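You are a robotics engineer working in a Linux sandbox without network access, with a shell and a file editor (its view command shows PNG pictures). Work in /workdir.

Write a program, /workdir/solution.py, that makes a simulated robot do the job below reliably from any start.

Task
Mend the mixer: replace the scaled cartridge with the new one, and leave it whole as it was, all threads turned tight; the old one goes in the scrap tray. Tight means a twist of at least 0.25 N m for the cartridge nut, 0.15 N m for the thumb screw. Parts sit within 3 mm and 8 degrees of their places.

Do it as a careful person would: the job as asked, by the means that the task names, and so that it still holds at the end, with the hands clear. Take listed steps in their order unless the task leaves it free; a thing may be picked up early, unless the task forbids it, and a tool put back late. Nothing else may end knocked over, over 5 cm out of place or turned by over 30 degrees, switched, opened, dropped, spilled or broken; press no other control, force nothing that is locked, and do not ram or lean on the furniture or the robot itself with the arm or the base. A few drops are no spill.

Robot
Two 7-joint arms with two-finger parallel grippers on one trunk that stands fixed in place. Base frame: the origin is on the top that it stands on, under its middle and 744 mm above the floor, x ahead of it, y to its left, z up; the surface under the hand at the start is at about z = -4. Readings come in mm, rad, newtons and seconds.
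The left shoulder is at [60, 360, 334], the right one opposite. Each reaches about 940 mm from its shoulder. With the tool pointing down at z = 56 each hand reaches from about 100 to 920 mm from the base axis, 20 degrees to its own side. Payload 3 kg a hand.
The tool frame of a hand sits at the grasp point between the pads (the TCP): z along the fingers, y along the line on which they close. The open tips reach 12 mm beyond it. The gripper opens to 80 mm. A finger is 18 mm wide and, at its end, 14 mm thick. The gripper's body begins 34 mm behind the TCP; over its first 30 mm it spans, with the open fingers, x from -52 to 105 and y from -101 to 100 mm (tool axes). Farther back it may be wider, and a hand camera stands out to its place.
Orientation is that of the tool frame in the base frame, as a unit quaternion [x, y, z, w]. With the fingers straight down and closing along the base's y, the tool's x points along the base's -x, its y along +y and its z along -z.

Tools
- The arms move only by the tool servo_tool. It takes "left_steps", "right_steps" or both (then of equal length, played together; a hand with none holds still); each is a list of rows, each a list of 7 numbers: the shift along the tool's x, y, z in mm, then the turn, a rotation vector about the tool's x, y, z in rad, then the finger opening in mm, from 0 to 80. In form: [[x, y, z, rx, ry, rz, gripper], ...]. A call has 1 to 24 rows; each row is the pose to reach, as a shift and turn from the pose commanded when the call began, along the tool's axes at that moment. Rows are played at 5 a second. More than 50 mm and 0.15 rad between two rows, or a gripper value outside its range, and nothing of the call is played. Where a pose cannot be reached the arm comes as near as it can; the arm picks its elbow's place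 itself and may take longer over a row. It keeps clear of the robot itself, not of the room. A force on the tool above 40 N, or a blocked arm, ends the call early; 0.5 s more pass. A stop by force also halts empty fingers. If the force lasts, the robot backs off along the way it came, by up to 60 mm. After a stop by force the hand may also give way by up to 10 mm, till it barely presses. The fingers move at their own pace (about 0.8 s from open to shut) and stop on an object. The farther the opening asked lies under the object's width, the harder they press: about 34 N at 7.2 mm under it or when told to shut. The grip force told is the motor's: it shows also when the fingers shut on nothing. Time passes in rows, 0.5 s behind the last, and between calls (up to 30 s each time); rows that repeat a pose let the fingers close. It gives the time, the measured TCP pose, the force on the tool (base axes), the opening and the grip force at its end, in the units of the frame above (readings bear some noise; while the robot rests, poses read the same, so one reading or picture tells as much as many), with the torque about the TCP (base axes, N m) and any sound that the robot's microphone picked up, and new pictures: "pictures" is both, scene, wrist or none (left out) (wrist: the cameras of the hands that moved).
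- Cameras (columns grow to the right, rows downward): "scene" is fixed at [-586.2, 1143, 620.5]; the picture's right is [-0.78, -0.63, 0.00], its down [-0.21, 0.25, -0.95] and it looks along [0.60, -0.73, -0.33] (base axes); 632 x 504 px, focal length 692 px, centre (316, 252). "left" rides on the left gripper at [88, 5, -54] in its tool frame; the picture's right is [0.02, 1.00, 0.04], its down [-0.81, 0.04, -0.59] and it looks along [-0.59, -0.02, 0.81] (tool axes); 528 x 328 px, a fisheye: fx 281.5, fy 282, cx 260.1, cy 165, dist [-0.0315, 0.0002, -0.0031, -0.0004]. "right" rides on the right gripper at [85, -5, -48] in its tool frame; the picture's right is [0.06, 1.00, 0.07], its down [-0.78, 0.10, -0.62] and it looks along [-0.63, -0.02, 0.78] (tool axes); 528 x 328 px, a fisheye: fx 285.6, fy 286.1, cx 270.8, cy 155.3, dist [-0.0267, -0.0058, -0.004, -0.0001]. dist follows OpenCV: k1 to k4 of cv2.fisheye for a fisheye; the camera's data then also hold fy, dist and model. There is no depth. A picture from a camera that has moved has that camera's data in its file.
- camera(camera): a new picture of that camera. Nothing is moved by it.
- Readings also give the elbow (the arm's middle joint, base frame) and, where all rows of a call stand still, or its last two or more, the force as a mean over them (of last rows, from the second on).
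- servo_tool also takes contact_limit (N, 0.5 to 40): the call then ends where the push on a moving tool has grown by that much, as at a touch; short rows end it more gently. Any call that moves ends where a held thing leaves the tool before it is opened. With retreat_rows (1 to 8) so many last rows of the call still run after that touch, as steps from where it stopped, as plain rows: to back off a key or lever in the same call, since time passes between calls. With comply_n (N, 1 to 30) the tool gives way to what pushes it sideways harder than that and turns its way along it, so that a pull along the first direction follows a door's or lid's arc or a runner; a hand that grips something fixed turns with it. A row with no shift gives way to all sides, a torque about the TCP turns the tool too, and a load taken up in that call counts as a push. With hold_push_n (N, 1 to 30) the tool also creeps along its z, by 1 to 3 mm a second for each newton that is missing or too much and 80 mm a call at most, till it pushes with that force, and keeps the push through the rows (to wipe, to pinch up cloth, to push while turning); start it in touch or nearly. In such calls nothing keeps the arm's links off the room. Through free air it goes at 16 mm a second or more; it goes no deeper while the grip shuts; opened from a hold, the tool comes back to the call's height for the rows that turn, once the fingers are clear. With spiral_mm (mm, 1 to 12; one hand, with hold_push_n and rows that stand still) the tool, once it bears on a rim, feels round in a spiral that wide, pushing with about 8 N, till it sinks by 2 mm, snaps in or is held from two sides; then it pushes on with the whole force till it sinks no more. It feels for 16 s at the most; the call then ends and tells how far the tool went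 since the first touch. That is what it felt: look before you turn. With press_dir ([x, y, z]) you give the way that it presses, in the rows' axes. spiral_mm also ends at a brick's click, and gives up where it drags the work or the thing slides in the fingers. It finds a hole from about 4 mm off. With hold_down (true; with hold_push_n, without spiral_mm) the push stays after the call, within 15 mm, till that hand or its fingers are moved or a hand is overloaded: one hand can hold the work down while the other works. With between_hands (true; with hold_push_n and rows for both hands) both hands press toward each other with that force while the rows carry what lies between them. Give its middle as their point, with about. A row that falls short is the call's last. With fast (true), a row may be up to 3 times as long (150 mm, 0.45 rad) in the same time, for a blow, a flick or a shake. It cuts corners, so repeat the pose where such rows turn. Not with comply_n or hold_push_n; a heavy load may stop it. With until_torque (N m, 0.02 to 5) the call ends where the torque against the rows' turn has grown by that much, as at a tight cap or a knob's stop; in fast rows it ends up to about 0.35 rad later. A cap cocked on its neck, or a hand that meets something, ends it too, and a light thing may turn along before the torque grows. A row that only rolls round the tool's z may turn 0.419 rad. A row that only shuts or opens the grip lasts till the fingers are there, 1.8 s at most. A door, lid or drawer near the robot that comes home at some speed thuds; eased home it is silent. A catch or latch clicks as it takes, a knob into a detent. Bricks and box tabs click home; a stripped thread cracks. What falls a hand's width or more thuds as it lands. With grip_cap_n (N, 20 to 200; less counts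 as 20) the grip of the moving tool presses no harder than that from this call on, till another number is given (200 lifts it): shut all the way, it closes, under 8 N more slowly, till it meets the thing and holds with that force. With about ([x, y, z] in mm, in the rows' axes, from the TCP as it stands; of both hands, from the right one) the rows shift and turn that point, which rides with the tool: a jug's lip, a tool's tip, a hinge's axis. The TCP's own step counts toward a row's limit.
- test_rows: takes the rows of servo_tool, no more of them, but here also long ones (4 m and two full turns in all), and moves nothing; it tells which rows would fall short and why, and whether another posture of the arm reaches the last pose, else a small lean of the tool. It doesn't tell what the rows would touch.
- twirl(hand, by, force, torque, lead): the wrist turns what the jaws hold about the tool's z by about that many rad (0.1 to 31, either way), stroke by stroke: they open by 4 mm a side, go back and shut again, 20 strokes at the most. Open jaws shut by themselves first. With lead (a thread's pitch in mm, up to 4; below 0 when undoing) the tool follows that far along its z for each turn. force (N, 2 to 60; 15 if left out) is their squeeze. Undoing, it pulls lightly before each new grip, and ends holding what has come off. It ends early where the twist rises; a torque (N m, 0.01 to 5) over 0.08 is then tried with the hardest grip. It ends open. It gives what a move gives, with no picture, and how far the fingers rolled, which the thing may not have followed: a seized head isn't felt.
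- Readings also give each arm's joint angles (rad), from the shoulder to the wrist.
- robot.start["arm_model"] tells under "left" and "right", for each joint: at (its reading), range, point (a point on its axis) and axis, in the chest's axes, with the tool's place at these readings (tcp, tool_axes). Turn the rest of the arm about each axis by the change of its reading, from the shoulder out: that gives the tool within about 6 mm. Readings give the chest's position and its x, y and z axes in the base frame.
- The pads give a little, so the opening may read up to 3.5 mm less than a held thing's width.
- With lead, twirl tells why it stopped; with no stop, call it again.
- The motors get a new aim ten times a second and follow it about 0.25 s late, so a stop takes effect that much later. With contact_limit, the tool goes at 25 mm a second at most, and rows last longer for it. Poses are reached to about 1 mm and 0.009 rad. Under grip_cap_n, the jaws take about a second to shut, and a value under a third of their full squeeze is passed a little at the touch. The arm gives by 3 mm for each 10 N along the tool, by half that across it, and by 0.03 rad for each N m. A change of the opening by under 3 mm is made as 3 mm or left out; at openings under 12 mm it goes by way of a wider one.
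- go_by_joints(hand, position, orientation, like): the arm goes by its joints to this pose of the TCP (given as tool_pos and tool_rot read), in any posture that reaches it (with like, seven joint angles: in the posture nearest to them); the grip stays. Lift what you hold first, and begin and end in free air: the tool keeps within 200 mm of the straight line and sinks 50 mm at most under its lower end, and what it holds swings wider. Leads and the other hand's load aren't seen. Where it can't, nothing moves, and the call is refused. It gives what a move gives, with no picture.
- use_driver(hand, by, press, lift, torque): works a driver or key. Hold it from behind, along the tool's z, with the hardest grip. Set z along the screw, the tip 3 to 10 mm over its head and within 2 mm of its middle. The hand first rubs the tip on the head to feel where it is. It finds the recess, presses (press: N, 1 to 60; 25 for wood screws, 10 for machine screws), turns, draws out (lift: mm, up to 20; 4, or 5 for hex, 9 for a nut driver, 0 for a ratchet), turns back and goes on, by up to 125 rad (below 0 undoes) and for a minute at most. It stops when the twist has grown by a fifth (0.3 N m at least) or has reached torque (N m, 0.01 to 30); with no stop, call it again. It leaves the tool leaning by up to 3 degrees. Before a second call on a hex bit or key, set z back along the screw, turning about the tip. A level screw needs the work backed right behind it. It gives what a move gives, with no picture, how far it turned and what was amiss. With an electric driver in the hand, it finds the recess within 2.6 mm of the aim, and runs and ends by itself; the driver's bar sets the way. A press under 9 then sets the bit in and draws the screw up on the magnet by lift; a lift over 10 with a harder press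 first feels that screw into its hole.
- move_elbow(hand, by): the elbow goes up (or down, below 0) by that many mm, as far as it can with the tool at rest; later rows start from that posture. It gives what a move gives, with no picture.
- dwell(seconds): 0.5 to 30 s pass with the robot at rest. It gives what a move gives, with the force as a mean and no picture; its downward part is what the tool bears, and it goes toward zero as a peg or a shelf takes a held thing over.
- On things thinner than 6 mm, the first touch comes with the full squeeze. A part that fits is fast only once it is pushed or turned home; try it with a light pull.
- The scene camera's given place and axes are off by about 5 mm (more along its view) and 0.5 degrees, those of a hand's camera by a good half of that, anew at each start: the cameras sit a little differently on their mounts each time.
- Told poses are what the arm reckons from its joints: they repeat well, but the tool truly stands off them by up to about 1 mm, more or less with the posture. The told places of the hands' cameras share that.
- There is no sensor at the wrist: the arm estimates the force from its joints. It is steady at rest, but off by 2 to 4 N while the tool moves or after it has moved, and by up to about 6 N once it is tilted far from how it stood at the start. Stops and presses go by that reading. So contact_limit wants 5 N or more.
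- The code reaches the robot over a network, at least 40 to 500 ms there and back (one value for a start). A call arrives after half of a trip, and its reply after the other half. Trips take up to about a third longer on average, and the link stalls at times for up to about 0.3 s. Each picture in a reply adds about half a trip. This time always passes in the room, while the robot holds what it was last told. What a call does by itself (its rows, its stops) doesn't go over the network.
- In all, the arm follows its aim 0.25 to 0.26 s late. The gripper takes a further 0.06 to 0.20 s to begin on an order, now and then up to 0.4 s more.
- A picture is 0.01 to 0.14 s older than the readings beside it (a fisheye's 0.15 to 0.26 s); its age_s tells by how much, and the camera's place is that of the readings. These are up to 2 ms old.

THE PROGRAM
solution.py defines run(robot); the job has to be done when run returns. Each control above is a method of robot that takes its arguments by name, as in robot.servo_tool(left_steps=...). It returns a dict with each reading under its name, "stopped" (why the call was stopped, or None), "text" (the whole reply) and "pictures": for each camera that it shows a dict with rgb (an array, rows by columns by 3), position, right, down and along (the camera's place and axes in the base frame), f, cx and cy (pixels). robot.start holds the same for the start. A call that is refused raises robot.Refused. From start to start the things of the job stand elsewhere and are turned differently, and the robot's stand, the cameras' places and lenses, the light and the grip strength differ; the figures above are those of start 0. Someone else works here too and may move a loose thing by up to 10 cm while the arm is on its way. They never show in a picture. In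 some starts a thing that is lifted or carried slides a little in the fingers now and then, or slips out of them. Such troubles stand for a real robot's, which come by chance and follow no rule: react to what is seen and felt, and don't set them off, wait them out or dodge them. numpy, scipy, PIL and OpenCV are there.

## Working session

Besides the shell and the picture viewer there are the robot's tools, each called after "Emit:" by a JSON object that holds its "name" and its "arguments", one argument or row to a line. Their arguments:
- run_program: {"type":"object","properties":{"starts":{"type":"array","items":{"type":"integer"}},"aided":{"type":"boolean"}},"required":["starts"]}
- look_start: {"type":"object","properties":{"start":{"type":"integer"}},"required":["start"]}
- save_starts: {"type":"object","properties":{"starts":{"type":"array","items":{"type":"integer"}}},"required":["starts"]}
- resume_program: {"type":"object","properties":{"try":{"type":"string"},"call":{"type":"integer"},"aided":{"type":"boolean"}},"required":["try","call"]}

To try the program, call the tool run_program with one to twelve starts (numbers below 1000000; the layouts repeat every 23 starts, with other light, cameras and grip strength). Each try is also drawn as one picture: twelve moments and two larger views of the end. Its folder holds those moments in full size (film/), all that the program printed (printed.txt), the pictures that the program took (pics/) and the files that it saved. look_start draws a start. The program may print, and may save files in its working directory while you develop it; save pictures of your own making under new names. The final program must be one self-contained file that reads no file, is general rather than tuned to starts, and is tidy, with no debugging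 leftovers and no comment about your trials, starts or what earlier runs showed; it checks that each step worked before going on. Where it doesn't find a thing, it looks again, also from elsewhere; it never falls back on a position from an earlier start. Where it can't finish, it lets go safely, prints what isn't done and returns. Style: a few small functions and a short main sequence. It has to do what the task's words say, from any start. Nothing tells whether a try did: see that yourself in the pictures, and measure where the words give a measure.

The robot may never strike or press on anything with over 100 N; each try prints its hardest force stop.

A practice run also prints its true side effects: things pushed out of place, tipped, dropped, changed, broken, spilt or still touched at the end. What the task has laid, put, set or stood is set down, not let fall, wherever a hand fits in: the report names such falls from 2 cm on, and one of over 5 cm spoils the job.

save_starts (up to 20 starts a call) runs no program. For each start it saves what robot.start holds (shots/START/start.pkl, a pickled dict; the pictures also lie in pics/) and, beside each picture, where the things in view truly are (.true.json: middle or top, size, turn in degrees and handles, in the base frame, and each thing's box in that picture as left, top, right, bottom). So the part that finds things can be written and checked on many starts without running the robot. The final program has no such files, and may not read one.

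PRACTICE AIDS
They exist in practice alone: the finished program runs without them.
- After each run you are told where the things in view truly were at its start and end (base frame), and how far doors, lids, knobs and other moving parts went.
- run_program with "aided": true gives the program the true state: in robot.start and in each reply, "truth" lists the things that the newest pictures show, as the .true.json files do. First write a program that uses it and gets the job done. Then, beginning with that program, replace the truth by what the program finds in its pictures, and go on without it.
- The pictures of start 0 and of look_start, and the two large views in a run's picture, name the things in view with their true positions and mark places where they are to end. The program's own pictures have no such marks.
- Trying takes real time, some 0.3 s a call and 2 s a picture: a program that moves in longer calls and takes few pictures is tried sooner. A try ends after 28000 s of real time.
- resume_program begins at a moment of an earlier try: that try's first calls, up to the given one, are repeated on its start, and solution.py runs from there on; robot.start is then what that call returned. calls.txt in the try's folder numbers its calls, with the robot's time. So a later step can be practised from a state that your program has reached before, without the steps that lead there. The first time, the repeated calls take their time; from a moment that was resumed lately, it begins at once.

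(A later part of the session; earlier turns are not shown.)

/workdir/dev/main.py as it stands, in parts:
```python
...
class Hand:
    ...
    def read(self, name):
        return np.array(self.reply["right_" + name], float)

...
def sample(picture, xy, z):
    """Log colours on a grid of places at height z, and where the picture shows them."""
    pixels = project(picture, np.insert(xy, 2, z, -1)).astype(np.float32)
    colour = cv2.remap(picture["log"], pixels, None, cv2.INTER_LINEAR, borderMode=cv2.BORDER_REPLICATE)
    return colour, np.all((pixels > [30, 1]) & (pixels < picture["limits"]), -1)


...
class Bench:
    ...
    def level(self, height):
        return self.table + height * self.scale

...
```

```bash
cd /workdir; sed -n 1,330p dev/main.py
```

```text
"""Mend the mixer: strip it, scrap the scaled cartridge, fit the new one and build it up again.

The right hand does the work. A pose is (x, y, z, yaw, lean): the yaw is about the vertical, the
lean about the line on which the fingers close. Lengths are in mm.
"""
import re
from contextlib import suppress
from dataclasses import dataclass, replace
from itertools import cycle

import cv2
import numpy as np
from scipy import ndimage, signal
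from scipy.spatial.transform import Rotation

TIP = 12.0                          # from the TCP to the fingertips
SLACK = 16.0                        # by how much the open jaws are wider than a part
HUB = np.array([300.0, 20.0])       # a place before the robot where the hand can turn freely
RIGHT_BASE, LEFT_BASE = np.array([60.0, -360.0]), np.array([60.0, 360.0])
STRETCH = 380.0                     # with the wrist nearer to its base than this, the elbow swings out
YAWS = np.arange(-0.8, 4.5, 0.2)    # what the wrist can turn through
LEANS = 0, -0.35, 0.45, -0.6, 0.7, -0.85
WORK_YAW = 2.0                      # keeps the hand's body and camera off the left arm
LOOK_LEAN = 0.5                     # brings what is under the camera into its view
SURVEY = [((400, 170, 470), 2.8), ((400, 0, 470), np.pi / 2), ((200, -30, 470), 0.0), ((200, 170, 470), 0.0)]
SECTIONS = (-20, 20, 101, -34), (65, 105, 30, -34), (-52, 65, 25, -46), (-32, 32, 101, -90), (-52, 105, 45, -150)
BODY = np.array([(x, y, z) for back, front, side, z in SECTIONS
                 for x in np.linspace(back, front, 5) for y in np.linspace(-side, side, 11)])
FINGER = np.array([(x, y, z) for x in (-9, 0, 9) for y, z in ((0, TIP), (14, TIP), (16, -8), (35, -28))])

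LIGHT, RED, BROWN, YELLOW, BLUE = (1 / 3, 1 / 3, 1 / 3), (1, -1, 0), (3, -3.9, 0.9), (0.5, 0.5, -1), (-1, 0, 1)


@dataclass(frozen=True)
class Part:
    """A part at the mixer's nominal size; heights are over the table, with the part fitted."""
    name: str
    foot: float
    top: float
    tips: float         # how far down the fingertips reach to grip it
    width: float        # between the fingers
    core: float         # opening at which the fingertips bear on its top
    shape: tuple        # from the foot up: the heights at which its radius changes, with that radius
    tint: tuple         # the colour in which it stands out
    on: tuple           # radii at which it shows that colour from above
    off: tuple          # radii at which it does not
    pitch: float = 0.0
    tight: float = 0.0
    spread: float = 3.0     # by how much a grip on it may read too wide

    @property
    def height(self):
        return self.top - self.foot

    @property
    def radius(self):
        return self.shape[0][1]


CARTRIDGE = (39, 17.5), (65, 11.5), (86, 9)
SCREW = Part("thumb screw", 141.5, 168.3, 158.3, 21, 0, ((27, 11),), LIGHT, (0, 4, 7), (15,), 0.8, 0.15)
HANDLE = Part("handle", 134.5, 154.5, 136.5, 41, 28, ((20, 21), (34, 11)), LIGHT, (0, 4, 8), (16,))
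SHROUD = Part("shroud", 110, 134.3, 116.7, 46.5, 24, ((20, 23), (24, 19)), LIGHT, (14,), (8,))
RING = Part("limiter ring", 121, 130, 122.2, 32, 26, ((9, 16),), RED, (14,), (5, 22))
NUT = Part("cartridge nut", 102, 121, 113, 37, 28, ((19, 18.5),), YELLOW, (15,), (3, 25), 1.5, 0.25)
OLD = Part("scaled cartridge", 63.5, 149.5, 114, 22.5, 0, CARTRIDGE, BROWN, (10.5,), (20,))
NEW = Part("new cartridge", 63.5, 149.5, 131, 9, 0, CARTRIDGE, BLUE, (10.5,), (3.5, 22))
PARTS = HANDLE, SHROUD, RING, NUT, OLD, NEW
RIM, SPOUT, THREAD_TURNS = 110.0, (55.0, 85.0), 3.6


class Trouble(Exception):
    """A step did not work."""


class FellShort(Trouble):
    """The arm did not reach a pose."""


def wrap(angle, period=2 * np.pi):
    return (angle + period / 2) % period - period / 2


def heading(angle):
    return np.array([np.cos(angle), np.sin(angle)])


def turn(vector):
    return Rotation.from_rotvec(vector).as_matrix()


def tool_axes(yaw, lean=0.0):
    return turn([0, 0, yaw]) @ np.diag([-1.0, 1.0, -1.0]) @ turn([0, lean, 0])


def raised(pose, by):
    return pose + np.array([0, 0, by, 0, 0])


def backed(pose, height):
    """The pose drawn back up to a height, about along the fingers."""
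    along = tool_axes(pose[3], np.clip(pose[4], -0.6, 0.6))[:, 2]
    return pose + np.array([*along * max(height - pose[2], 0) / along[2], 0, 0])


def wrist_from(place, pose):
    return np.linalg.norm(pose[:2] - 220 * tool_axes(*pose[3:])[:2, 2] - place)


def swing(robot, hand, place, z, yaw, joints):
    """Take a hand, fingers down, to a pose in the posture that is nearest to the joint angles."""
    return robot.go_by_joints(hand=hand, position=[*place.tolist(), z], like=np.array(joints).tolist(),
                              orientation=Rotation.from_matrix(tool_axes(yaw)).as_quat().tolist())


class Hand:
    """Moves the right hand and keeps track of the pose that it was last told."""

    def __init__(self, robot):
        self.robot, self.reply = robot, robot.start
        self.grip = min(80.0, float(self.read("opening")))
        self.held = 0.0         # the width of what it grips
        self.load = None        # the part that it carries
        self.hang = 0.0         # how far that part reaches under the TCP
        self.travel = 235.0     # a height at which the empty hand clears the work
        self.fouls = None       # tells whether a pose would meet the leaflet or the wall
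        self.headroom = None    # gives the least height at which it clears the work with its load
        self.resync()
        self.way_in = self.pose

    def read(self, name):
        return np.array(self.reply["right_" + name], float)

    @property
    def pos(self):
        return self.read("tool_pos")

    @property
    def axes(self):
        return Rotation.from_quat(self.read("tool_rot")).as_matrix()

    def resync(self):
        self.aim, self.aim_axes = self.pos, self.axes
        near = 1.0 - self.read("joint angles")[6]
        yaw = near + wrap(np.arctan2(-self.axes[0, 1], self.axes[1, 1]) - near)
        along = tool_axes(yaw).T @ self.axes[:, 2]
        self.pose = np.array([*self.pos, yaw, np.arctan2(along[0], along[2])])

    def path(self, route, step=45.0):
        poses = [self.pose]
        for goal in route:
            gap = goal - poses[-1]
            count = int(max(np.linalg.norm(gap[:3]) / step, np.linalg.norm(gap[3:]) / 0.125, -gap[2] / 22)) + 1
            poses += list(np.linspace(poses[-1], goal, count + 1)[1:])
        return poses[1:]

    def rows(self, poses):
        rows = [np.zeros(7)]
        for pose in poses:
            spin = Rotation.from_matrix(self.aim_axes.T @ tool_axes(*pose[3:])).as_rotvec()
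            if np.linalg.norm(spin - rows[-1][3:6]) > np.pi:
                spin *= 1 - 2 * np.pi / np.linalg.norm(spin)
            rows.append([*self.aim_axes.T @ (pose[:3] - self.aim), *spin, self.grip])
        return np.array(rows[1:]).tolist()

    def play(self, rows, **limits):
        """Play rows; tell whether one of the limits stopped them."""
        self.reply = self.robot.servo_tool(right_steps=rows, **limits)
        why = self.reply["stopped"] or ("a pose is out of reach" if "out of reach" in self.reply["text"] else "")
        if self.read("opening") < self.held - 3:
            why = "the held thing left the tool"
        if why:
            self.resync()
            if "out of reach" in why:
                raise FellShort(why)
            if "left the tool" in why or not limits:
                raise Trouble(why)
        else:
            self.aim = self.aim + self.aim_axes @ rows[-1][:3]
            self.aim_axes = self.aim_axes @ turn(rows[-1][3:6])
        return bool(why)

    def move(self, *route, step=45.0, **limits):
        """Go through the poses or until a touch; after a move in free air, the measured pose trims the aim."""
        poses = self.path(route, step)
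        while poses:
            tilted = [tool_axes(*pose[3:])[:, 2] @ self.aim_axes[:, 2] < np.cos(0.15) for pose in poses[:23]]
            count = [*tilted, True].index(True) + 1
            now, poses = poses[:count], poses[count:]
            if self.play(self.rows(now), **limits):
                return
            self.pose = now[-1]
            if limits and self.pos[2] > self.pose[2] + 1.5:
                return self.rise(self.pos[2] - self.pose[2])
            if any(tilted):
                self.mind_elbow()
        if step > 10:
            slant = Rotation.from_matrix(self.axes @ self.aim_axes.T).as_rotvec()
            self.aim, self.aim_axes = self.aim + 0.3 * (self.pos - self.aim), turn(0.3 * slant) @ self.aim_axes

    def mind_elbow(self):
        """Raise the elbow again if tilting the hand has swung it toward the wall or the mast."""
        (x, y), elbow = self.pos[:2] - RIGHT_BASE, self.read("elbow")[:2] - RIGHT_BASE
        if not -110 < elbow @ [y, -x] / np.hypot(x, y) < 70:
            self.reply = self.robot.move_elbow(hand="right", by=200)

    def rise(self, by):
        self.move(raised(self.pose, by), step=8)

    def lower(self, pose, force=8.0):
        """Come down on a pose until something bears the hand, also at a harder push; tell how far over it that is."""
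        for more in (0, 4, 4, 4):
            before = self.pos[2]
            self.move(raised(pose, -6 - 0.3 * force), step=min(2, 45 / force), contact_limit=min(force + more, 31))
            if self.pos[2] < pose[2] + 1.5 or (more and self.pos[2] > before - 1):
                break
        return self.pos[2] - pose[2]

    def roll(self, yaw, pace=0.41, **limits):
        by = self.pose[3] - yaw
        count = min(int(abs(by) / pace) + 1, 24)
        if not self.play([[0, 0, 0, 0, 0, by * (k + 1) / count, self.grip] for k in range(count)], **limits):
            self.pose = np.array([*self.pose[:3], yaw, self.pose[4]])

    def jaws(self, opening, squeeze=200):
        self.grip, self.held = min(float(opening), 80.0), 0.0
        for _ in range(3):
            if not self.play([[0, 0, 0, 0, 0, 0, self.grip]] * 2, grip_cap_n=squeeze):
                break
        return float(self.read("opening"))

    def reachable(self, poses):
        """How many of the poses the arm reaches one after the other."""
        short = re.search(r"short: row (\d+)", self.robot.test_rows(right_steps=self.rows(poses))["text"])
        return int(short.group(1)) - 1 if short else len(poses)

    def roll_range(self, pose):
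        """The lowest and the highest yaw that the hand reaches at a pose and a little over and under it."""
        ends = []
        for way in (-1, 1):
            yaws = WORK_YAW + way * np.linspace(0, 2.2, 16)
            count = min(self.reachable([np.array([*raised(pose, by)[:3], yaw, 0]) for yaw in yaws]) for by in (-4, 9))
            ends.append(yaws[max(count - 2, 0)])
        return ends

    def routes(self, goal):
        """Ways to a pose, the plainest first: high over the work, or with a load as low as there is room."""
        near = np.linalg.norm(goal[:2] - self.pose[:2]) < 8 and abs(goal[4] - self.pose[4]) < 0.05
        height = max(goal[2], self.pose[2]) if near else self.travel
        high, low = ([backed(pose, height - less) for pose in (self.pose, goal)] for less in (0, 22))
        outward = (self.pose + goal)[:2] / 2 - RIGHT_BASE
        hub, bow = ([np.array([*place, *pose[2:]]) for pose in high]
                    for place in (HUB, RIGHT_BASE + (STRETCH + 30) * outward / np.linalg.norm(outward)))
        detours = [[], hub, [raised(self.way_in, high[0][2] - self.way_in[2]), hub[1]], bow]
        if self.load:
            halfway = np.array([*(self.pose + goal)[:3] / 2, *max(self.pose, goal, key=self.headroom)[3:]])
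            return (self.skim([*way, goal]) for way in [[halfway], *detours])
        ways = [high] if near else [*([high[0], *way, high[1]] for way in detours), low]
        return [np.repeat(way, 2, 0) for way in ways]

    def skim(self, way):
        """A route that draws the load gently up and takes it along a way just clear of things."""
        level = self.path([raised(pose, self.pose[2] - pose[2]) for pose in (self.pose, *way)])
        poses = [raised(pose, self.headroom(pose) - pose[2]) for pose in level]
        draw = [raised(self.pose, by) for by in (1, 3, 7, 14, 26, 44) if by < poses[0][2] - self.pose[2] - 6]
        return [*draw, *poses, poses[-1]]

    def plan(self, poses, over, margins):
        """The first pose that is within reach with the widest of the margins, and a route to a point over it."""
        for margin in margins:
            for pose in np.array(poses, float):
                spare = [pose + [*margin * heading(k * np.pi / 2), -6, 0.05 * (-1) ** k, 0] for k in range(4)]
                for route in self.routes(raised(pose, over)):
                    path = self.path([*route, raised(pose, over)])
                    stretch = [wrist_from(RIGHT_BASE, step) for step in path]
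                    if min(stretch) < min(STRETCH, stretch[0], stretch[-1]) - 40 or any(map(self.fouls, spare + path)):
                        continue
                    trial = path[::-(len(path) // 20 + 1)][::-1] + spare
                    missed = len(trial) - self.reachable(trial)
                    if not missed:
                        return pose, route
                    if missed <= len(spare):
                        break
        return None

    def unwind(self):
        """Bring the arm back to its plain posture, in which it is free to move and the elbow stays off the wall."""
        with suppress(Trouble):
            self.move(backed(self.pose, self.travel - 22))
        self.reply = swing(self.robot, "right", HUB, 330, WORK_YAW, [1, -0.2, 0, 2.3, 0, 1, 1 - WORK_YAW])
        self.resync()

    def approach(self, poses, over=0.0, margins=(20, 1)):
        """Travel to a point over the first pose that is well within reach, planning anew on the way if need be."""
        upper_arm, _, forearm, wrist = self.read("joint angles")[2:6]
        stuck = abs(forearm) > 1.8 or wrist < -0.1 or (abs(upper_arm) > 0.9 and not self.held)
        for _ in range(5 if len(poses) else 0):
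            if stuck:
                self.unwind()
            if plan := self.plan(poses, over, margins):
                pose, route = plan
                self.way_in = route[-3]
                with suppress(FellShort):
                    self.move(*route, raised(pose, over))
                    return pose
            elif stuck:
                break
            stuck = not plan
        raise Trouble("no way to reach it")


def project(picture, points):
    """Fisheye pixels of points in the base frame."""
    ray = (points - picture["position"]) @ np.array([picture[k] for k in ("right", "down", "along")]).T
    aside = np.linalg.norm(ray[..., :2], axis=-1, keepdims=True) + 1e-9
    angle = np.arctan2(aside, ray[..., 2:])
    angle = angle * np.polyval([*picture["dist"][::-1], 1.0], angle ** 2)
    return ray[..., :2] / aside * angle * [picture["f"], picture["fy"]] + [picture["cx"], picture["cy"]]


def sample(picture, xy, z):
    """Log colours on a grid of places at height z, and where the picture shows them."""
    pixels = project(picture, np.insert(xy, 2, z, -1)).astype(np.float32)
    colour = cv2.remap(picture["log"], pixels, None, cv2.INTER_LINEAR, borderMode=cv2.BORDER_REPLICATE)
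    return colour, np.all((pixels > [30, 1]) & (pixels < picture["limits"]), -1)


class Map:
    """A picture laid out on a level square; rows run along x, columns along y."""
```

```bash
cd /workdir; sed -n 331,660p dev/main.py
```

```text
    def __init__(self, picture, centre, z, half, step):
        ticks = np.arange(-round(half / step), round(half / step) + 1) * float(step)
        self.step, self.z, self.eye = step, z, picture["position"]
        self.xy = np.stack(np.meshgrid(centre[0] + ticks, centre[1] + ticks, indexing="ij"), -1)
        self.colour, self.shown = sample(picture, self.xy, z)

    def away(self, place):
        return np.hypot(self.xy[:, :1, 0] - place[0], self.xy[:1, :, 1] - place[1])

    def leave_out(self, drums):
        """Count what upright drums hide as not shown."""
        for place, radius, foot, top in drums:
            for gain in (self.eye[2] - self.z) / (self.eye[2] - np.linspace(foot, top, 4)).clip(1):
                self.shown &= self.away(self.eye[:2] + gain * (place - self.eye[:2])) > gain * (radius + 8)

    def circles(self, radii):
        n = int(max(radii) / self.step) + 1
        radius = np.hypot(*np.mgrid[-n:n + 1, -n:n + 1])
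        return np.uint8(np.any([abs(radius - r / self.step) <= 0.5 for r in radii], 0))

    def slopes(self, blur):
        smooth = cv2.GaussianBlur(self.colour, (0, 0), blur / self.step)
        return np.dstack(np.gradient(smooth, self.step, axis=(0, 1)))

    def depth(self, mask):
        """Distance of each cell from the nearest one outside the mask."""
        return ndimage.distance_transform_edt(mask) * self.step

    def peak(self, score):
        best = np.argmax(score)
        return float(score.flat[best]), self.xy.reshape(-1, 2)[best]


def best(matches):
    """The place of the match with the highest score."""
    return max(matches, key=lambda match: match[0])[1]


def round_contrast(view, part, scale):
    """By what contrast each place looks like the middle of the part's top."""
    tint = view.colour @ np.float32(part.tint)
    contrast = (cv2.erode(tint, view.circles(np.multiply(part.on, scale)))
                - cv2.dilate(tint, view.circles(np.multiply(part.off, scale))))
    return contrast * (view.depth(np.pad(view.shown[1:-1, 1:-1], 1)) > max(part.on + part.off))


def middle(picture, place, z, radius):
    """The point near a place about which the edges within the radius are symmetric."""
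    view = Map(picture, place, z, radius + 2, 0.25)
    edges = view.slopes(0.5) * np.clip(radius + 1 - view.away(place), 0, 1)[..., None]
    mirrored = -signal.fftconvolve(edges, edges, mode="same", axes=(0, 1)).sum(-1)
    return (place + view.peak(mirrored * (view.away(place) < 8))[1]) / 2


def bar_angle(picture, place, z, length, half_width):
    """The direction of a bar that runs through a place, from its two mirrored edges."""
    along, across = np.meshgrid(np.linspace(*length, 20), np.linspace(*half_width, 12), indexing="ij")

    def edge(angle, side):
        xy = place + along[..., None] * heading(angle) + side * across[..., None] * heading(angle + np.pi / 2)
        colour, shown = sample(picture, xy, z)
        return (np.diff(colour, axis=1) * shown[:, 1:, None]).mean(0)

    return max(np.radians(np.arange(0, 360, 0.5)), key=lambda a: (edge(a, 1) * edge(a, -1)).sum())


class Bench:
    """Looks for things and keeps what is known of the table."""

    def __init__(self, hand):
        self.hand, hand.headroom, hand.fouls = hand, self.headroom, self.fouls
        self.mount_error = np.zeros(3)
        self.mount = hand.axes.T @ (self.picture()["position"] - hand.pos)
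        self.table, self.scale, self.lever = -4.0, 1.0, np.pi
        self.axis = self.tray = self.leaflet = None
        self.places = {}        # of the parts that are off the mixer
        self.turned = dict.fromkeys(PARTS, 0.0)     # since it came off; for the load, less the hand's yaw
        self.shifts = cycle([(0, 0, 0), (-30, 60, 20), (-30, -60, 20)])     # each survey looks from elsewhere

    def level(self, height):
        return self.table + height * self.scale

    def picture(self):
        hand = self.hand
        picture = dict(hand.robot.camera(camera="right")["pictures"]["right"])
        fingertips = project(picture, hand.pos + hand.axes @ [12, 0, TIP])[1]
        picture["position"] = picture["position"] + hand.axes @ self.mount_error
        picture["log"] = np.log(cv2.GaussianBlur(np.float32(picture["rgb"]), (0, 0), 0.8) + 8)
        picture["limits"], picture["hand"] = (picture["rgb"].shape[1] - 30, fingertips), hand.axes
        return picture

    def look(self, point, yaw=None):
        """A picture with the camera at a point, or as little over it as will do."""
        poses = [[*np.add(point, [0, 0, up]) - tool_axes(y, LOOK_LEAN) @ self.mount, y, LOOK_LEAN]
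                 for up in (0, 60, 120, 180) for y in (YAWS[:-5:2] if yaw is None else [yaw])]
        self.hand.approach(self.ranked(poses) if yaw is None else poses, margins=[10])
        self.hand.jaws(80)
        return self.picture()

    def survey(self):
        """Map the bare table and the leaflet, and find the tray and roughly the mixer and the new cartridge."""
        shift = next(self.shifts)
        self.spots = [(np.add(point, shift), yaw) for point, yaw in SURVEY]
        self.pictures = [self.look(*spot) for spot in self.spots]
        views = [Map(picture, HUB, self.table, 500, 4) for picture in self.pictures]
        self.floor = floor = views[0]
        clear = np.max([v.depth(v.shown & (abs(v.slopes(3)).max(-1) < 0.012)) for v in views], 0)
        patches = ndimage.label(clear > 40)[0]
        self.bare = floor.depth(patches != np.bincount(patches[(patches > 0) & (floor.away(HUB) < 200)]).argmax()) < 45
        self.wall = floor.xy[self.bare, 0].max()
        self.colour = np.median(floor.colour[self.bare & floor.shown], 0)
        self.tray = best(map(self.tray_match, self.pictures))
        tops = [Map(p, p["position"], self.level(SCREW.top), 300, 1.5) for p in self.pictures]
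        self.axis = best(view.peak(round_contrast(view, SCREW, 1.0)) for view in tops)
        self.places[NEW] = best(view.peak(score) for view, score in (self.likeness(p, NEW) for p in self.pictures))
        self.leaflet = self.leaflet_heights(views)

    def leaflet_heights(self, views):
        """A height map, with a margin, of what is large, stands behind the mixer and leans back from its foot."""
        floor, x = self.floor, self.floor.xy[..., 0]
        table = np.any([view.shown & (np.ptp(view.colour - self.colour, axis=-1) < 0.1) for view in views], 0)
        table = ndimage.binary_opening(table, iterations=2) | self.bare | (floor.away(self.tray) < 100)
        covered = ~table & (x > self.axis[0] + 80)
        large = covered & (floor.depth(floor.depth(covered) < 35) < 45)
        foot = ndimage.minimum_filter(np.where(large, x, x.max()).min(0), 30)
        return ndimage.maximum_filter(np.where(large, np.minimum(10 + 2.6 * (x - foot), 280), -50), 7)

    def fouls(self, pose):
        """Whether the hand would meet the leaflet, or the wrist the wall behind the table."""
        if self.leaflet is None:
            return False
        axes = tool_axes(*pose[3:])
        hand = pose[:3] + BODY @ axes.T
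        cells = np.int32((hand[:, :2] - self.floor.xy[0, 0]) / self.floor.step + 0.5).clip(0, len(self.leaflet) - 1)
        return np.any(hand[:, 2] < self.leaflet[tuple(cells.T)]) or pose[0] - 400 * axes[0, 2] > self.wall - 60

    def likeness(self, picture, part, known=()):
        """A map of the table, and how like a part each place is: in colour, or for the handle like its screw."""
        view = Map(picture, HUB, self.level(min(part.height, 35) + 12 * (part is HANDLE)), 480, 1.5)
        view.leave_out(known)
        if part is HANDLE:
            return view, round_contrast(view, part, self.scale)
        return view, ndimage.gaussian_filter(self.tint(view, part), 6 / view.step)

    def tint(self, view, part):
        """By how much each place has the part's colour; a grey part is a little less blue than the table."""
        if part.tint == LIGHT:
            return (0.3 - abs((view.colour - self.colour) @ BLUE + 0.3)).clip(0) * view.shown
        return (view.colour @ part.tint - max(self.colour @ part.tint, 0)).clip(0, 1) * view.shown

    def tray_match(self, picture):
        view = Map(picture, HUB, self.table + 15, 450, 3)
        yellow = ndimage.binary_fill_holes(view.shown & ((view.colour - self.colour) @ YELLOW > 0.5))
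        return view.peak(ndimage.gaussian_filter(view.depth(yellow), 3))

    def find_tray(self):
        for view in [((*self.tray, 400), None), *SURVEY]:
            size, place = self.tray_match(self.look(*view))
            if size > 36:
                self.tray = place
                return place
        raise Trouble("the scrap tray is not in sight")

    def find(self, part, place, z):
        """The middle of the top, at height z, of a part that stands near a place, with the picture; or None."""
        for up in (140, 150, 200):
            picture = self.look((*place, z + up))
            view = Map(picture, place, z, 60, 1)
            contrast, seen = view.peak(round_contrast(view, part, self.scale))
            if contrast > 0.15 and np.linalg.norm(seen - place) < 8:
                return middle(picture, seen, z, self.scale * max(part.width / 2 + 3, 17)), picture
            if contrast <= 0.05 and part in (OLD, NEW):     # seen askew, the stem hides the neck
                contrast, seen = view.peak(ndimage.gaussian_filter(self.tint(view, part), 6) * (view.away(place) < 35))
            if contrast > 0.05:
                place = seen
        return None

    def search(self, part):
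        """Seek a part all over the table, leaving out the known things and what was like it in the survey."""
        known, scores = self.mixer(PARTS) + self.loose(set(self.places) - {part}), []
        for spot, before in zip(self.spots, self.pictures):
            view, score = self.likeness(self.look(*spot), part, known)
            if part is not NEW:
                view, usual = self.likeness(before, part)
                score = (score - ndimage.maximum_filter(usual, 7).clip(0)).clip(0) * view.shown
            scores.append(score)
        score, place = view.peak(np.linalg.norm(scores, axis=0))
        if score < 0.1:
            raise Trouble("it is not in sight")
        self.places[part] = place

    def find_lying(self, part):
        """Find the place two thirds up a part that lies on its side; give the direction of its top."""
        place, steps, (length, radius) = self.places[part], part.shape[:2], part.shape[0]
        picture = self.look((*place, self.level(150 + part.height)))
        view = Map(picture, place, self.level(radius), 90, 1)
        tint, near = self.tint(view, part), view.away(place) < 30
        grid, matches = np.mgrid[-75:76, -75:76].transpose(1, 2, 0) / self.scale, []
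        for way in np.radians(np.arange(0, 360, 3)):
            along, across = grid @ heading(way) + length / 2, abs(grid @ heading(way + np.pi / 2))
            shape = np.any([(along > 0) & (along < top) & (across < side) for top, side in steps], 0)
            border = ndimage.binary_dilation(shape, iterations=7) & ~shape & (along < 65)
            score, place = view.peak(cv2.filter2D(tint, -1, shape / shape.sum() - border / border.sum()) * near)
            matches.append((score, (place, way)))
        place, way = best(matches)

        def texture(end):
            """How much the flutes of the nut's top, or the facets of the shroud's, show at one end."""
            along, across = np.mgrid[-5:0:0.5, -0.85 * radius:0.85 * radius:0.5]
            xy = np.dstack([along + part.height - length / 2, across]) @ [heading(end), heading(end + np.pi / 2)]
            colour = sample(picture, place + self.scale * xy, self.level(radius + np.sqrt(radius ** 2 - across ** 2)))[0]
            return abs(np.diff(ndimage.gaussian_filter(colour.mean(-1), 1), 2)).mean()

        if part in (NUT, SHROUD):
            way = max(way, way + np.pi, key=texture)
        self.places[part] = place + (2 / 3 * part.height - length / 2) * self.scale * heading(way)
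        return way

    def lever_angle(self, picture, hub, z):
        return bar_angle(picture, hub, z, np.array([27, 65]) * self.scale, np.array([6, 13]) * self.scale)

    def drums(self, part, place, foot):
        """A part as upright drums: place, radius, foot, top."""
        drums = [(place, radius, 0, top) for top, radius in part.shape]
        if part is HANDLE:
            drums += [(place + d * heading(self.lever + self.turned[part]), 11, 11, 20) for d in range(15, 95, 15)]
        return [(at, radius * self.scale, self.level(foot + low), self.level(foot + top)) for at, radius, low, top in drums]

    def mixer(self, parts):
        drums = [(self.axis, 24, self.table, self.level(RIM))]
        drums += [(self.axis + d * heading(self.lever), 14, *map(self.level, SPOUT)) for d in range(30, 125, 15)]
        return drums + [drum for part in parts for drum in self.drums(part, self.axis, part.foot)]

    def loose(self, parts):
        return [drum for part in parts for drum in self.drums(part, self.places[part], 0)]

    def obstacles(self):
        parts, tray = set(PARTS) - {self.hand.load}, (self.tray, 70, self.table, self.table + 28)
        return [tray, *self.mixer(parts - set(self.places)), *self.loose(parts & set(self.places))]

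    def headroom(self, pose):
        """The least height of a pose at which the hand and its load pass clear of the known things."""
        (places, radii, _, tops), hang = map(np.array, zip(*self.obstacles())), self.hand.hang
        lever = heading(self.lever + self.turned[HANDLE] + pose[3])
        load = [[*d * lever, -hang] for d in range(0, 80 if self.hand.load is HANDLE else 1, 25)]
        points = np.vstack([BODY @ tool_axes(*pose[3:]).T, load])
        aside = np.linalg.norm(pose[:2] + points[:, None, :2] - places, axis=-1) - radii - 20
        aside[len(BODY):] -= 30
        return max((tops + 14 - points[:, 2:] - 2.5 * aside.clip(0)).max(), self.table + hang + 25)

    def ranked(self, poses, width=0.0):
        """The poses at which the hand has room, wide open or round a part of that width; the best first."""
        (places, radii, _, tops), costs = map(np.array, zip(*self.obstacles())), []
        opening, room = (width * self.scale + SLACK, 2) if width else (80, 15)
        shape = np.vstack([BODY, *((FINGER + [0, opening / 2, 0]) * [1, side, 1] for side in (-1, 1))])
        for pose in np.array(poses, float):
            hand, apart = pose[:3] + shape @ tool_axes(*pose[3:]).T, np.linalg.norm(places - pose[:2], axis=-1)
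            gaps = np.maximum(np.linalg.norm(hand[:, None, :2] - places, axis=-1) - radii, hand[:, 2:] - tops)
            if width:       # the part itself is not in the way, and the fingers may go into the tray
                gaps[:, apart < 1] = gaps[len(BODY):, apart < radii - 20] = np.inf
            gap = min(gaps.min(), hand[:len(BODY), 2].min() - self.table, 10 + 2 * room)
            reach = wrist_from(HUB, pose) + 6 * max(STRETCH - wrist_from(RIGHT_BASE, pose), 0)
            strain = 0.1 * abs(pose[3] - WORK_YAW) + abs(pose[4]) + (reach + pose[2]) / 300
            costs.append((room + 3) / gap + strain if gap > room and not self.fouls(pose) else np.inf)
        return [poses[k] for k in np.argsort(costs) if costs[k] < np.inf]

    def grips(self, part, place, z, lean, *choices):
        """The poses that have room round a part, for one choice of yaws after the other."""
        return [pose for yaws in choices for pose in self.ranked([[*place, z, yaw, lean] for yaw in yaws], part.width)]

    def free_place(self):
        """A place on the bare table with room for the hand, near the mixer."""
        floor = self.floor
        keep_off = [(RIGHT_BASE, STRETCH - 80), (LEFT_BASE, 280), (self.tray, 90), (self.axis, 110)]
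        keep_off += [(place + (place - self.axis) / 2, -25) for place in self.places.values()]
        apart = np.min([floor.away(place) - radius for place, radius, *_ in self.obstacles() + keep_off], 0)
        room = np.minimum(floor.depth(self.bare | (floor.away(self.tray) < 130)), 140) + 2 * np.minimum(apart, 80)
        return floor.peak(room * (floor.away(RIGHT_BASE) < 700) - 0.1 * floor.away(self.axis))[1]


class Job:
    """The steps of the repair. Each can be begun again after trouble."""

    def __init__(self, robot):
        self.hand = Hand(robot)
        self.bench = Bench(self.hand)

    def at_mixer(self, height, yaw=WORK_YAW, lean=0.0):
        """The pose on the mixer's axis with the fingertips at a nominal height."""
        return np.array([*self.bench.axis, self.bench.level(height) + TIP, yaw, lean])

    def seat(self, part):
        """The pose that holds a loose part on the mixer: on the stem's flats, or beside the lever."""
        yaw = {HANDLE: self.bench.lever - 0.5, NEW: self.bench.lever - np.pi / 2}.get(part, WORK_YAW)
        return raised(self.at_mixer(part.tips, yaw), THREAD_TURNS * part.pitch)

    def release(self, by=SLACK):
        self.hand.jaws(self.hand.read("opening") + by)
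        if self.hand.load:
            self.bench.turned[self.hand.load] += self.hand.pose[3]
        self.hand.load = None

    def shut_on(self, part, squeeze=200):
        self.hand.held = self.hand.jaws(0, squeeze)
        if not -3 < self.hand.held - part.width * self.bench.scale < part.spread:
            raise Trouble("the fingers did not find the part")

    def straddle(self, poses, width):
        """Bring the open fingers down round a part, at the first of the poses that can be reached."""
        self.hand.jaws(width * self.bench.scale + SLACK)
        pose = self.hand.approach(poses, 35)
        for force in (10, 13):
            if self.hand.pos[2] > pose[2] + 2:
                self.hand.move(pose, step=4, contact_limit=force)
        if self.hand.pos[2] > pose[2] + 10:
            raise Trouble("the fingers met something")

    def grip(self, part, poses, hold=None):
        """Take a part at the first of the poses that can be reached, by its own hold or by another."""
        hold = hold or part
        self.straddle(poses, hold.width)
        self.shut_on(hold, 28 if part in (SHROUD, RING) else 200)
        self.hand.load, self.hand.hang = part, (hold.tips - hold.foot) * self.bench.scale + TIP
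        self.bench.turned[part] -= self.hand.pose[3]

    def set_down(self, part, place=None, yaws=(), lean=None):
        """Stand the carried part at a place, or else at a free one; if possible at one of the yaws."""
        hand, bench = self.hand, self.bench
        place = bench.free_place() if place is None else place
        if part is HANDLE:
```

```bash
cd /workdir; sed -n 661,960p dev/main.py
```

```text
            yaws = [WORK_YAW - np.clip(wrap(bench.turned[part] + WORK_YAW), -2, 2)]
        poses = bench.grips(part, place, bench.table + hand.hang, hand.pose[4] if lean is None else lean, yaws, YAWS)
        if not -7 < hand.lower(hand.approach(poses, 15)) < 14:
            raise Trouble("it does not come to rest where it should")
        bench.places[part] = place
        self.release()
        hand.rise(50)

    def touch(self, pose, over):
        """The height of what lies under the shut fingertips, within some way of a pose."""
        self.hand.approach([pose], over)
        self.hand.jaws(0)
        self.hand.lower(raised(pose, -over))
        height = self.hand.pos[2] - TIP
        self.hand.rise(20)
        if height < pose[2] - TIP - over:
            raise Trouble("there is nothing to touch")
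        return height

    def feel(self, part):
        """Press on the part's place with the fingertips, firmly on a push fit; tell how far too high it stands."""
        pose = self.hand.approach([self.at_mixer(part.top)], 30)
        self.hand.jaws(part.core * self.bench.scale)
        high = self.hand.lower(pose)
        if part in (SHROUD, OLD, NEW) and -2.5 < high < part.height / 3:
            high = self.hand.lower(pose, 30)
        self.hand.move(raised(pose, 30))
        return high

    def see_screw(self):
        sight = self.bench.find(SCREW, self.bench.axis, self.bench.level(SCREW.top))
        if not sight:
            raise Trouble("the mixer is not in sight")
        return sight

    def measure(self, part):
        """Find the mixer by its screw; feel the table, the mixer's size and its axis, and true the camera."""
        hand, bench = self.hand, self.bench
        bench.survey()
        bench.table = self.touch(np.array([*bench.free_place(), bench.table + TIP, WORK_YAW, 0]), 20)
        bench.axis = self.see_screw()[0]
        bench.scale = (self.touch(self.at_mixer(part.top), 25) - bench.table) / part.top
        hand.travel = bench.level(part.top) + 42
        seen, picture = self.see_screw()
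        bench.lever = bench.lever_angle(picture, seen, bench.level(HANDLE.top))
        self.straddle([self.at_mixer(part.tips)], part.width)
        for side in (-1, 1, -1, 1):
            hand.roll(WORK_YAW + side * 0.7)
            hand.move(self.at_mixer(part.tips, hand.pose[3]))
            self.shut_on(part)
            across = hand.axes[:2, 1]
            bench.axis = bench.axis + across * ((hand.pos[:2] - bench.axis) @ across)
            self.release()
        hand.roll(WORK_YAW)
        error = picture["hand"].T @ [*bench.axis - seen, 0]
        bench.mount_error += error
        for picture in bench.pictures:
            picture["position"] += picture["hand"] @ error

    def strokes(self, part, way):
        """Grip a threaded part anew for each stroke, out (way 1) or in (-1); give the yaw to turn to."""
        hand, turns, home = self.hand, 0.0, self.at_mixer(part.tips)
        self.straddle([raised(home, 3)], part.width)
        begin, end = hand.roll_range(home)[::way]
        while turns < 2.5 * THREAD_TURNS and begin != end:
            out = min(turns, THREAD_TURNS) if way > 0 else max(THREAD_TURNS - turns, 0)
            hand.move([*raised(home, out * part.pitch)[:3], hand.pose[3], 0], step=20)
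            hand.roll(begin)
            self.shut_on(part)
            yield end
            turns += max(abs(hand.pose[3] - begin) / (2 * np.pi), 0.2)
        raise Trouble("the thread does not come to its end")

    def unscrew(self, part):
        """Turn a part out until it follows a light pull, and leave it standing on its thread."""
        hand = self.hand
        for yaw in self.strokes(part, 1):
            hand.roll(yaw)
            before = hand.pos[2]
            hand.rise(4)
            free = hand.pos[2] > before + 2
            hand.rise(-4)
            self.release(12)
            if free:
                return hand.roll(WORK_YAW)

    def tighten(self, part):
        """Turn a part in until the twist that the fingers hold against it shows that it is tight."""
        hand, firm = self.hand, 0
        for yaw in self.strokes(part, -1):
            hand.rise(-2)
            hand.roll(yaw + 0.25, pace=0.2, until_torque=part.tight + 0.12)
            hand.roll(hand.pose[3] - 0.15, pace=0.03)
            twist = hand.read("wrist_torque")[2]
            self.release(12)
            firm += twist - hand.read("wrist_torque")[2] > 1.15 * part.tight
            if firm == 2:
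                break
        hand.roll(WORK_YAW)
        if abs(self.feel(part)) > 2:
            raise Trouble("it is tight short of its place")

    def take_off(self, part):
        """Lift a part off the mixer and stand it on the table."""
        if part not in self.bench.places:
            self.grip(part, [self.seat(part)])
            self.set_down(part)

    def stand_up(self, part):
        """Stand a lying part up by leaning the hand; where that cannot be done, lay it in the open."""
        hand, bench, way = self.hand, self.bench, self.bench.find_lying(part)
        hold, swing_by = (OLD, np.pi / 2) if part in (OLD, NEW) else (part, 1.22)
        poses = self.lying_grips(part, hold.width, [(way, 0.8), (way + np.pi, 0.8 - swing_by)])
        if not hand.plan(poses, 35, [20]):
            return self.lay_in_the_open(part, way)
        self.grip(part, poses, hold)
        hand.hang = bench.scale * heading(swing_by) @ [part.radius, 2 / 3 * part.height]
        self.set_down(part, lean=hand.pose[4] - swing_by * np.cos(hand.pose[3] - way))

    def lay_in_the_open(self, part, way):
        """Take a lying part by its sides, or else by its neck or its ends, and lay it with its top toward free room."""
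        hand, bench, waist = self.hand, self.bench, self.bench.places[part]
        holds = [(3, way, 2 * part.radius), (3, way + np.pi / 2, part.height)]
        if part in (OLD, NEW):
            holds = [(32, way, 2 * part.radius), (6, way, OLD.width), (48, way, 2 * part.radius), (-4, way, OLD.width)]
        for back, yaw, width in holds:
            bench.places[part] = waist - back * bench.scale * heading(way)
            poses = self.lying_grips(part, width, [(yaw + by, lean) for by in (0, np.pi) for lean in LEANS])
            if hand.plan(poses, 35, [1]):
                break
        self.grip(part, poses, replace(part, tips=part.foot + part.radius + 1.5 - TIP, width=width))
        place, (z, yaw) = bench.free_place(), hand.pose[2:4]
        roomy = bench.ranked([[*place + back * heading(to), z, to, 0.8] for to in YAWS], 2 * part.radius + 5)
        roomy = [pose for pose in roomy[:10] if hand.reachable([np.array(pose)])]
        self.set_down(part, place, [WORK_YAW + wrap(yaw + pose[3] - way - WORK_YAW) for pose in roomy[:5]])

    def lying_grips(self, part, width, turns):
        place = *self.bench.places[part], self.bench.level(part.radius + 1.5)
        return self.bench.ranked([[*place, WORK_YAW + wrap(yaw - WORK_YAW), lean] for yaw, lean in turns], width)

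    def fitting_grips(self, part, place, picture, lean):
        """Grips on a standing part with which it goes on the mixer turned the right way."""
        bench = self.bench
        top, z = bench.level(part.height), bench.level(part.tips - part.foot) + TIP
        if part is NEW:
            flats = wrap(bar_angle(picture, place, top, (-5, 5), np.array([3.3, 6.3]) * bench.scale), np.pi)
            return bench.grips(part, place, z, lean, [flats, flats + np.pi])
        if part is HANDLE:
            bench.turned[part] = bench.lever_angle(picture, place, top) - bench.lever
        yaw = 1.8 + wrap(self.seat(part)[3] + bench.turned[part] - 1.8)
        return bench.grips(part, place, z, lean, [yaw], [] if part is HANDLE else YAWS)

    def fetch(self, part, lean=0.0):
        """Find a part on the table and lift it upright; from a cramped place it is first moved into the open."""
        bench = self.bench
        top = bench.level(part.height) + 12 * (part is HANDLE)
        for _ in range(5):
            sight = bench.find(part, bench.places[part], top)
            if not sight:
                bench.search(part)
                sight = bench.find(part, bench.places[part], top)
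            if not sight and part not in (HANDLE, RING):
                self.stand_up(part)
                continue
            if sight:
                bench.places[part] = sight[0]
                if plan := self.hand.plan(self.fitting_grips(part, *sight, lean), 35, [20, 6]):
                    return self.grip(part, plan[:1])
            hold = OLD if part is NEW else part
            z = bench.level(max(hold.tips - hold.foot, 4)) + TIP
            poses = [[*bench.places[part], z, yaw, tilt] for yaw in YAWS for tilt in LEANS]
            self.grip(part, bench.ranked(poses, hold.width), hold)
            self.set_down(part)
        raise Trouble("it cannot be taken up")

    def scrap(self, part):
        """Draw the old cartridge and stand it in the tray, leaning the hand if the tray asks for it."""
        bench = self.bench
        for _ in range(3):
            tray = bench.find_tray()
            if part in bench.places and np.linalg.norm(bench.places[part] - tray) < 10:
                return
            lean = np.clip((np.linalg.norm(tray - RIGHT_BASE) - STRETCH) / 170, -0.65, 0)
            if part in bench.places:
                self.fetch(part, lean)
            else:
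                self.grip(part, bench.ranked([self.at_mixer(part.tips, yaw, lean) for yaw in YAWS], part.width))
            self.set_down(part, tray)
        raise Trouble("it is not in the tray")

    def refit(self, part):
        """Bring a part to the mixer, lower it to its place and press it home."""
        hand, pose = self.hand, self.seat(part)
        if part in self.bench.places:
            self.fetch(part)
            hand.approach([pose], self.bench.level(RIM if part is NEW else NEW.top) + hand.hang + 6 - pose[2])
            push = 22 if part is NEW else 10
            if hand.lower(pose, push) > 13:
                hand.play([[0, 0, 0, 0, 0, 0, 0]] * 2, hold_push_n=10, spiral_mm=4)
                hand.resync()
                if hand.lower(np.array([*hand.pose[:2], *pose[2:]]), push) > 13:
                    raise Trouble("it does not go on")
            self.release()
            del self.bench.places[part]
        if not self.press_home(part):
            raise Trouble("it is not in its place")

    def press_home(self, part):
        """Press a part down on the mixer and tell whether it is in place; set it on anew or lift it off if it is caught."""
        hand, hold = self.hand, OLD if part is NEW else part
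        for twist in (0, 0.8, -0.8):
            high = self.feel(part)
            proud = min(high - THREAD_TURNS * part.pitch, OLD.top - part.foot)
            if proud < 3.5:
                return high > -2.5
            if part is HANDLE and high > 18:
                self.level_handle()
            else:
                self.grip(part, [raised(self.seat(hold), proud) + [0, 0, 0, twist, 0]], replace(hold, spread=12))
            if part in (HANDLE, OLD, NEW):
                self.set_down(part)
                return False
            hand.move(raised(self.at_mixer(part.tips, hand.pose[3]), proud + 14), step=4)
            hand.lower(self.at_mixer(part.tips, hand.pose[3]))
            self.release()
        raise Trouble("it stays askew")

    def level_handle(self):
        """Take the handle where it has tipped over between the stem and the spout, and hold it level."""
        hand, bench = self.hand, self.bench
        hub = *bench.axis + 20 * bench.scale * heading(bench.lever), bench.level(154)
        self.grip(HANDLE, [[*hub, bench.lever - np.pi, lean] for lean in (-0.2, 0)], replace(HANDLE, spread=12))
        hand.approach([hand.pose + [0, 0, 35, by, 0.8] for by in (0, 1, 2)])

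    def recover(self, part):
        """After trouble, set down what the hand carries; else let go, and find out where the part is."""
        hand, places, place = self.hand, self.bench.places, self.hand.pos[:2]
        if hand.load and abs(hand.read("opening") - hand.held) < 3:
            return self.set_down(part)
        places.pop(hand.load, None)
        self.release(25)
        if part is SCREW or part in places:
            return
        replaced = part is OLD and NEW not in places
        if (replaced or not self.press_home(part)) and part not in places:
            places[part] = place
            self.bench.search(part)

    def withdraw(self, part):
        """Put down whatever the hand still holds, and lift it clear."""
        hand = self.hand
        if hand.load:
            with suppress(FellShort):
                hand.rise(min(self.bench.headroom(hand.pose) - hand.pose[2], 0))
            hand.lower(raised(hand.pose, self.bench.table + hand.hang - hand.pose[2]))
            self.bench.places[part] = hand.pos[:2]
        self.release(25)
        hand.move(backed(hand.pose, hand.travel - 22))

    def attempt(self, step, part):
        """Try a step a few times; tell whether it worked."""
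        for action in [step, self.recover] * 5:
            try:
                if action == step and self.hand.load:
                    self.withdraw(part)
                action(part)
                if action == step:
                    return True
            except (Trouble, self.hand.robot.Refused) as trouble:
                print(f"{action.__name__} {part.name}: {trouble}")
        return False


def park_left_arm(robot):
    """Fold the left arm, swing it out to its side and stretch it there, which frees the room over the mixer."""
    start = -robot.start["left_joint angles"][0]
    stops = [(a, 380, 511, -0.55, 2.15, 1.54) for a in np.linspace(start, 1.85, int(abs(1.85 - start) / 1.2) + 2)]
    for angle, reach, z, shoulder, elbow, wrist in [*stops, (1.85, 603, 577, 0.25, 1.1, 1.79)]:
        joints = [-angle, shoulder, 0, elbow, 0, wrist, -0.5]
        with suppress(robot.Refused):
            swing(robot, "left", LEFT_BASE + reach * heading(angle), z, angle - 0.5, joints)


def run(robot):
    park_left_arm(robot)
    job = Job(robot)
    steps = [(job.measure, SCREW), (job.unscrew, SCREW), (job.take_off, HANDLE), (job.take_off, SHROUD),
             (job.take_off, RING), (job.unscrew, NUT), (job.take_off, NUT), (job.scrap, OLD),
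             (job.refit, NEW), (job.refit, NUT), (job.tighten, NUT), (job.refit, RING),
             (job.refit, SHROUD), (job.refit, HANDLE), (job.tighten, SCREW), (job.scrap, OLD)]
    while steps and (job.attempt(*steps[0]) or (steps[0] in steps[1:] and OLD in job.bench.places)):
        steps.pop(0)
    if steps:
        job.attempt(job.withdraw, steps[0][1])
        print("Not done:", ", ".join(f"{step.__name__} {part.name}" for step, part in steps))
```

```bash
cd /workdir; python - <<'E'
s=open('dev/main.py').read()
s=s.replace('"""Press a part down on the mixer and tell whether it is in place; set it on anew or lift it off if it is caught."""','"""Press a part down and tell whether it is in place; one that is caught is set on anew or lifted off."""')
open('dev/main.py','w').write(s)
E
awk 'length>120{print FILENAME": "FNR": "length}' dev/main.py; python -m pyflakes dev/main.py 2>&1 | head; cp dev/main.py solution.py; cp dev/main.py dev/main_v15.py; cat dev/sum2.sh; cat dev/sum3.sh; cat dev/snap.sh; cat dev/moved.py
```

```text
dev/main.py: 541: 121
dev/main.py: 557: 124
python3.13: No module named pyflakes
for d in /workdir/runs/$1_*; do echo "== $(basename $d) last: $(grep STEP $d/log.txt | tail -1 | cut -c8-44) | $(tail -1 $d/log.txt | cut -c1-30)"; grep -hE "leant|TROUBLE|CRASH|Error|TRUE FELL|Not done|INJECT |recover " $d/log.txt | grep -v "PRINT [a-z]" | sed 's/  */ /g; s/TROUBLE in //; s/the held thing left the tool/SLIP/; s/ call [0-9]*//; s/TRUE FELL/ =/' | cut -c1-${W:-110} | awk '{k=$0; sub(/^ *[0-9]+/,"",k); if(k ~ /^ recover/){ if(p) printf " <%s>", substr(k,10); p=0; next} if(!(k in s)){s[k]=1; printf "%s%s", (n++?"\n":""), $0; p=1} else p=0} END{if(n) print ""}' | head -${N:-12}; done
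for d in /workdir/runs/$1_*; do s=${d##*start}; echo "$s L$((s%23)) elbow $(grep ELBOW $d/log.txt | tr -d '[],' | awk '{if($4<m)m=$4}END{print m}') unwind $(grep -c unwind $d/log.txt) raise $(grep -c RAISE $d/log.txt) twist $(grep -h twist $d/log.txt | awk '$3>0.14{printf "%s ",$3}') feel $(grep -h 'feel ->' $d/log.txt | awk '{printf "%.1f ",$4}')"; done
for d in /workdir/runs/$1_*; do echo "${d##*start}: NEW $(sed -n '/STEP 9/,/STEP 10/p' $d/log.txt | grep -E "lower ->" | tail -3 | awk '{printf "%s ",$NF}') SHROUD $(sed -n '/STEP 13/,/STEP 14/p' $d/log.txt | grep -E "heard|lower ->" | awk '{printf "%s ",$NF}')"; done
import sys,glob,pickle
last={}
for f in sorted(glob.glob('/workdir/runs/'+sys.argv[1]+'/p*.pkl')):
    for t in pickle.load(open(f,'rb')).get('truth') or []:
        if t['name'] in ('leaflet','scrap tray','screw rest'):
            c=t['centre'][:2]
            if t['name'] in last and max(abs(a-b) for a,b in zip(c,last[t['name']]))>2: print(f.split('/')[-2:],t['name'],last[t['name']],c)
            last[t['name']]=c
```

```bash
cd /workdir; python - <<'E'
s=open('dev/main.py').read()
a='''            colour = sample(picture, place + self.scale * xy, self.level(radius + np.sqrt(radius ** 2 - across ** 2)))[0]
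'''
b='''            colour, _ = sample(picture, place + self.scale * xy, self.level(radius + (radius**2 - across**2) ** 0.5))
'''
assert a in s; s=s.replace(a,b)
a='''        return [(at, radius * self.scale, self.level(foot + low), self.level(foot + top)) for at, radius, low, top in drums]
'''
b='''        return [(at, radius * self.scale, self.level(foot + low), self.level(foot + top))
                for at, radius, low, top in drums]
'''
assert a in s; s=s.replace(a,b)
open('dev/main.py','w').write(s)
E
awk 'length>120{print FILENAME": "FNR": "length}' dev/main.py; python -c "import ast;ast.parse(open('/workdir/dev/main.py').read())"; cp dev/main.py solution.py; cp dev/main.py dev/main_v15.py
```

```text
(no output)
```

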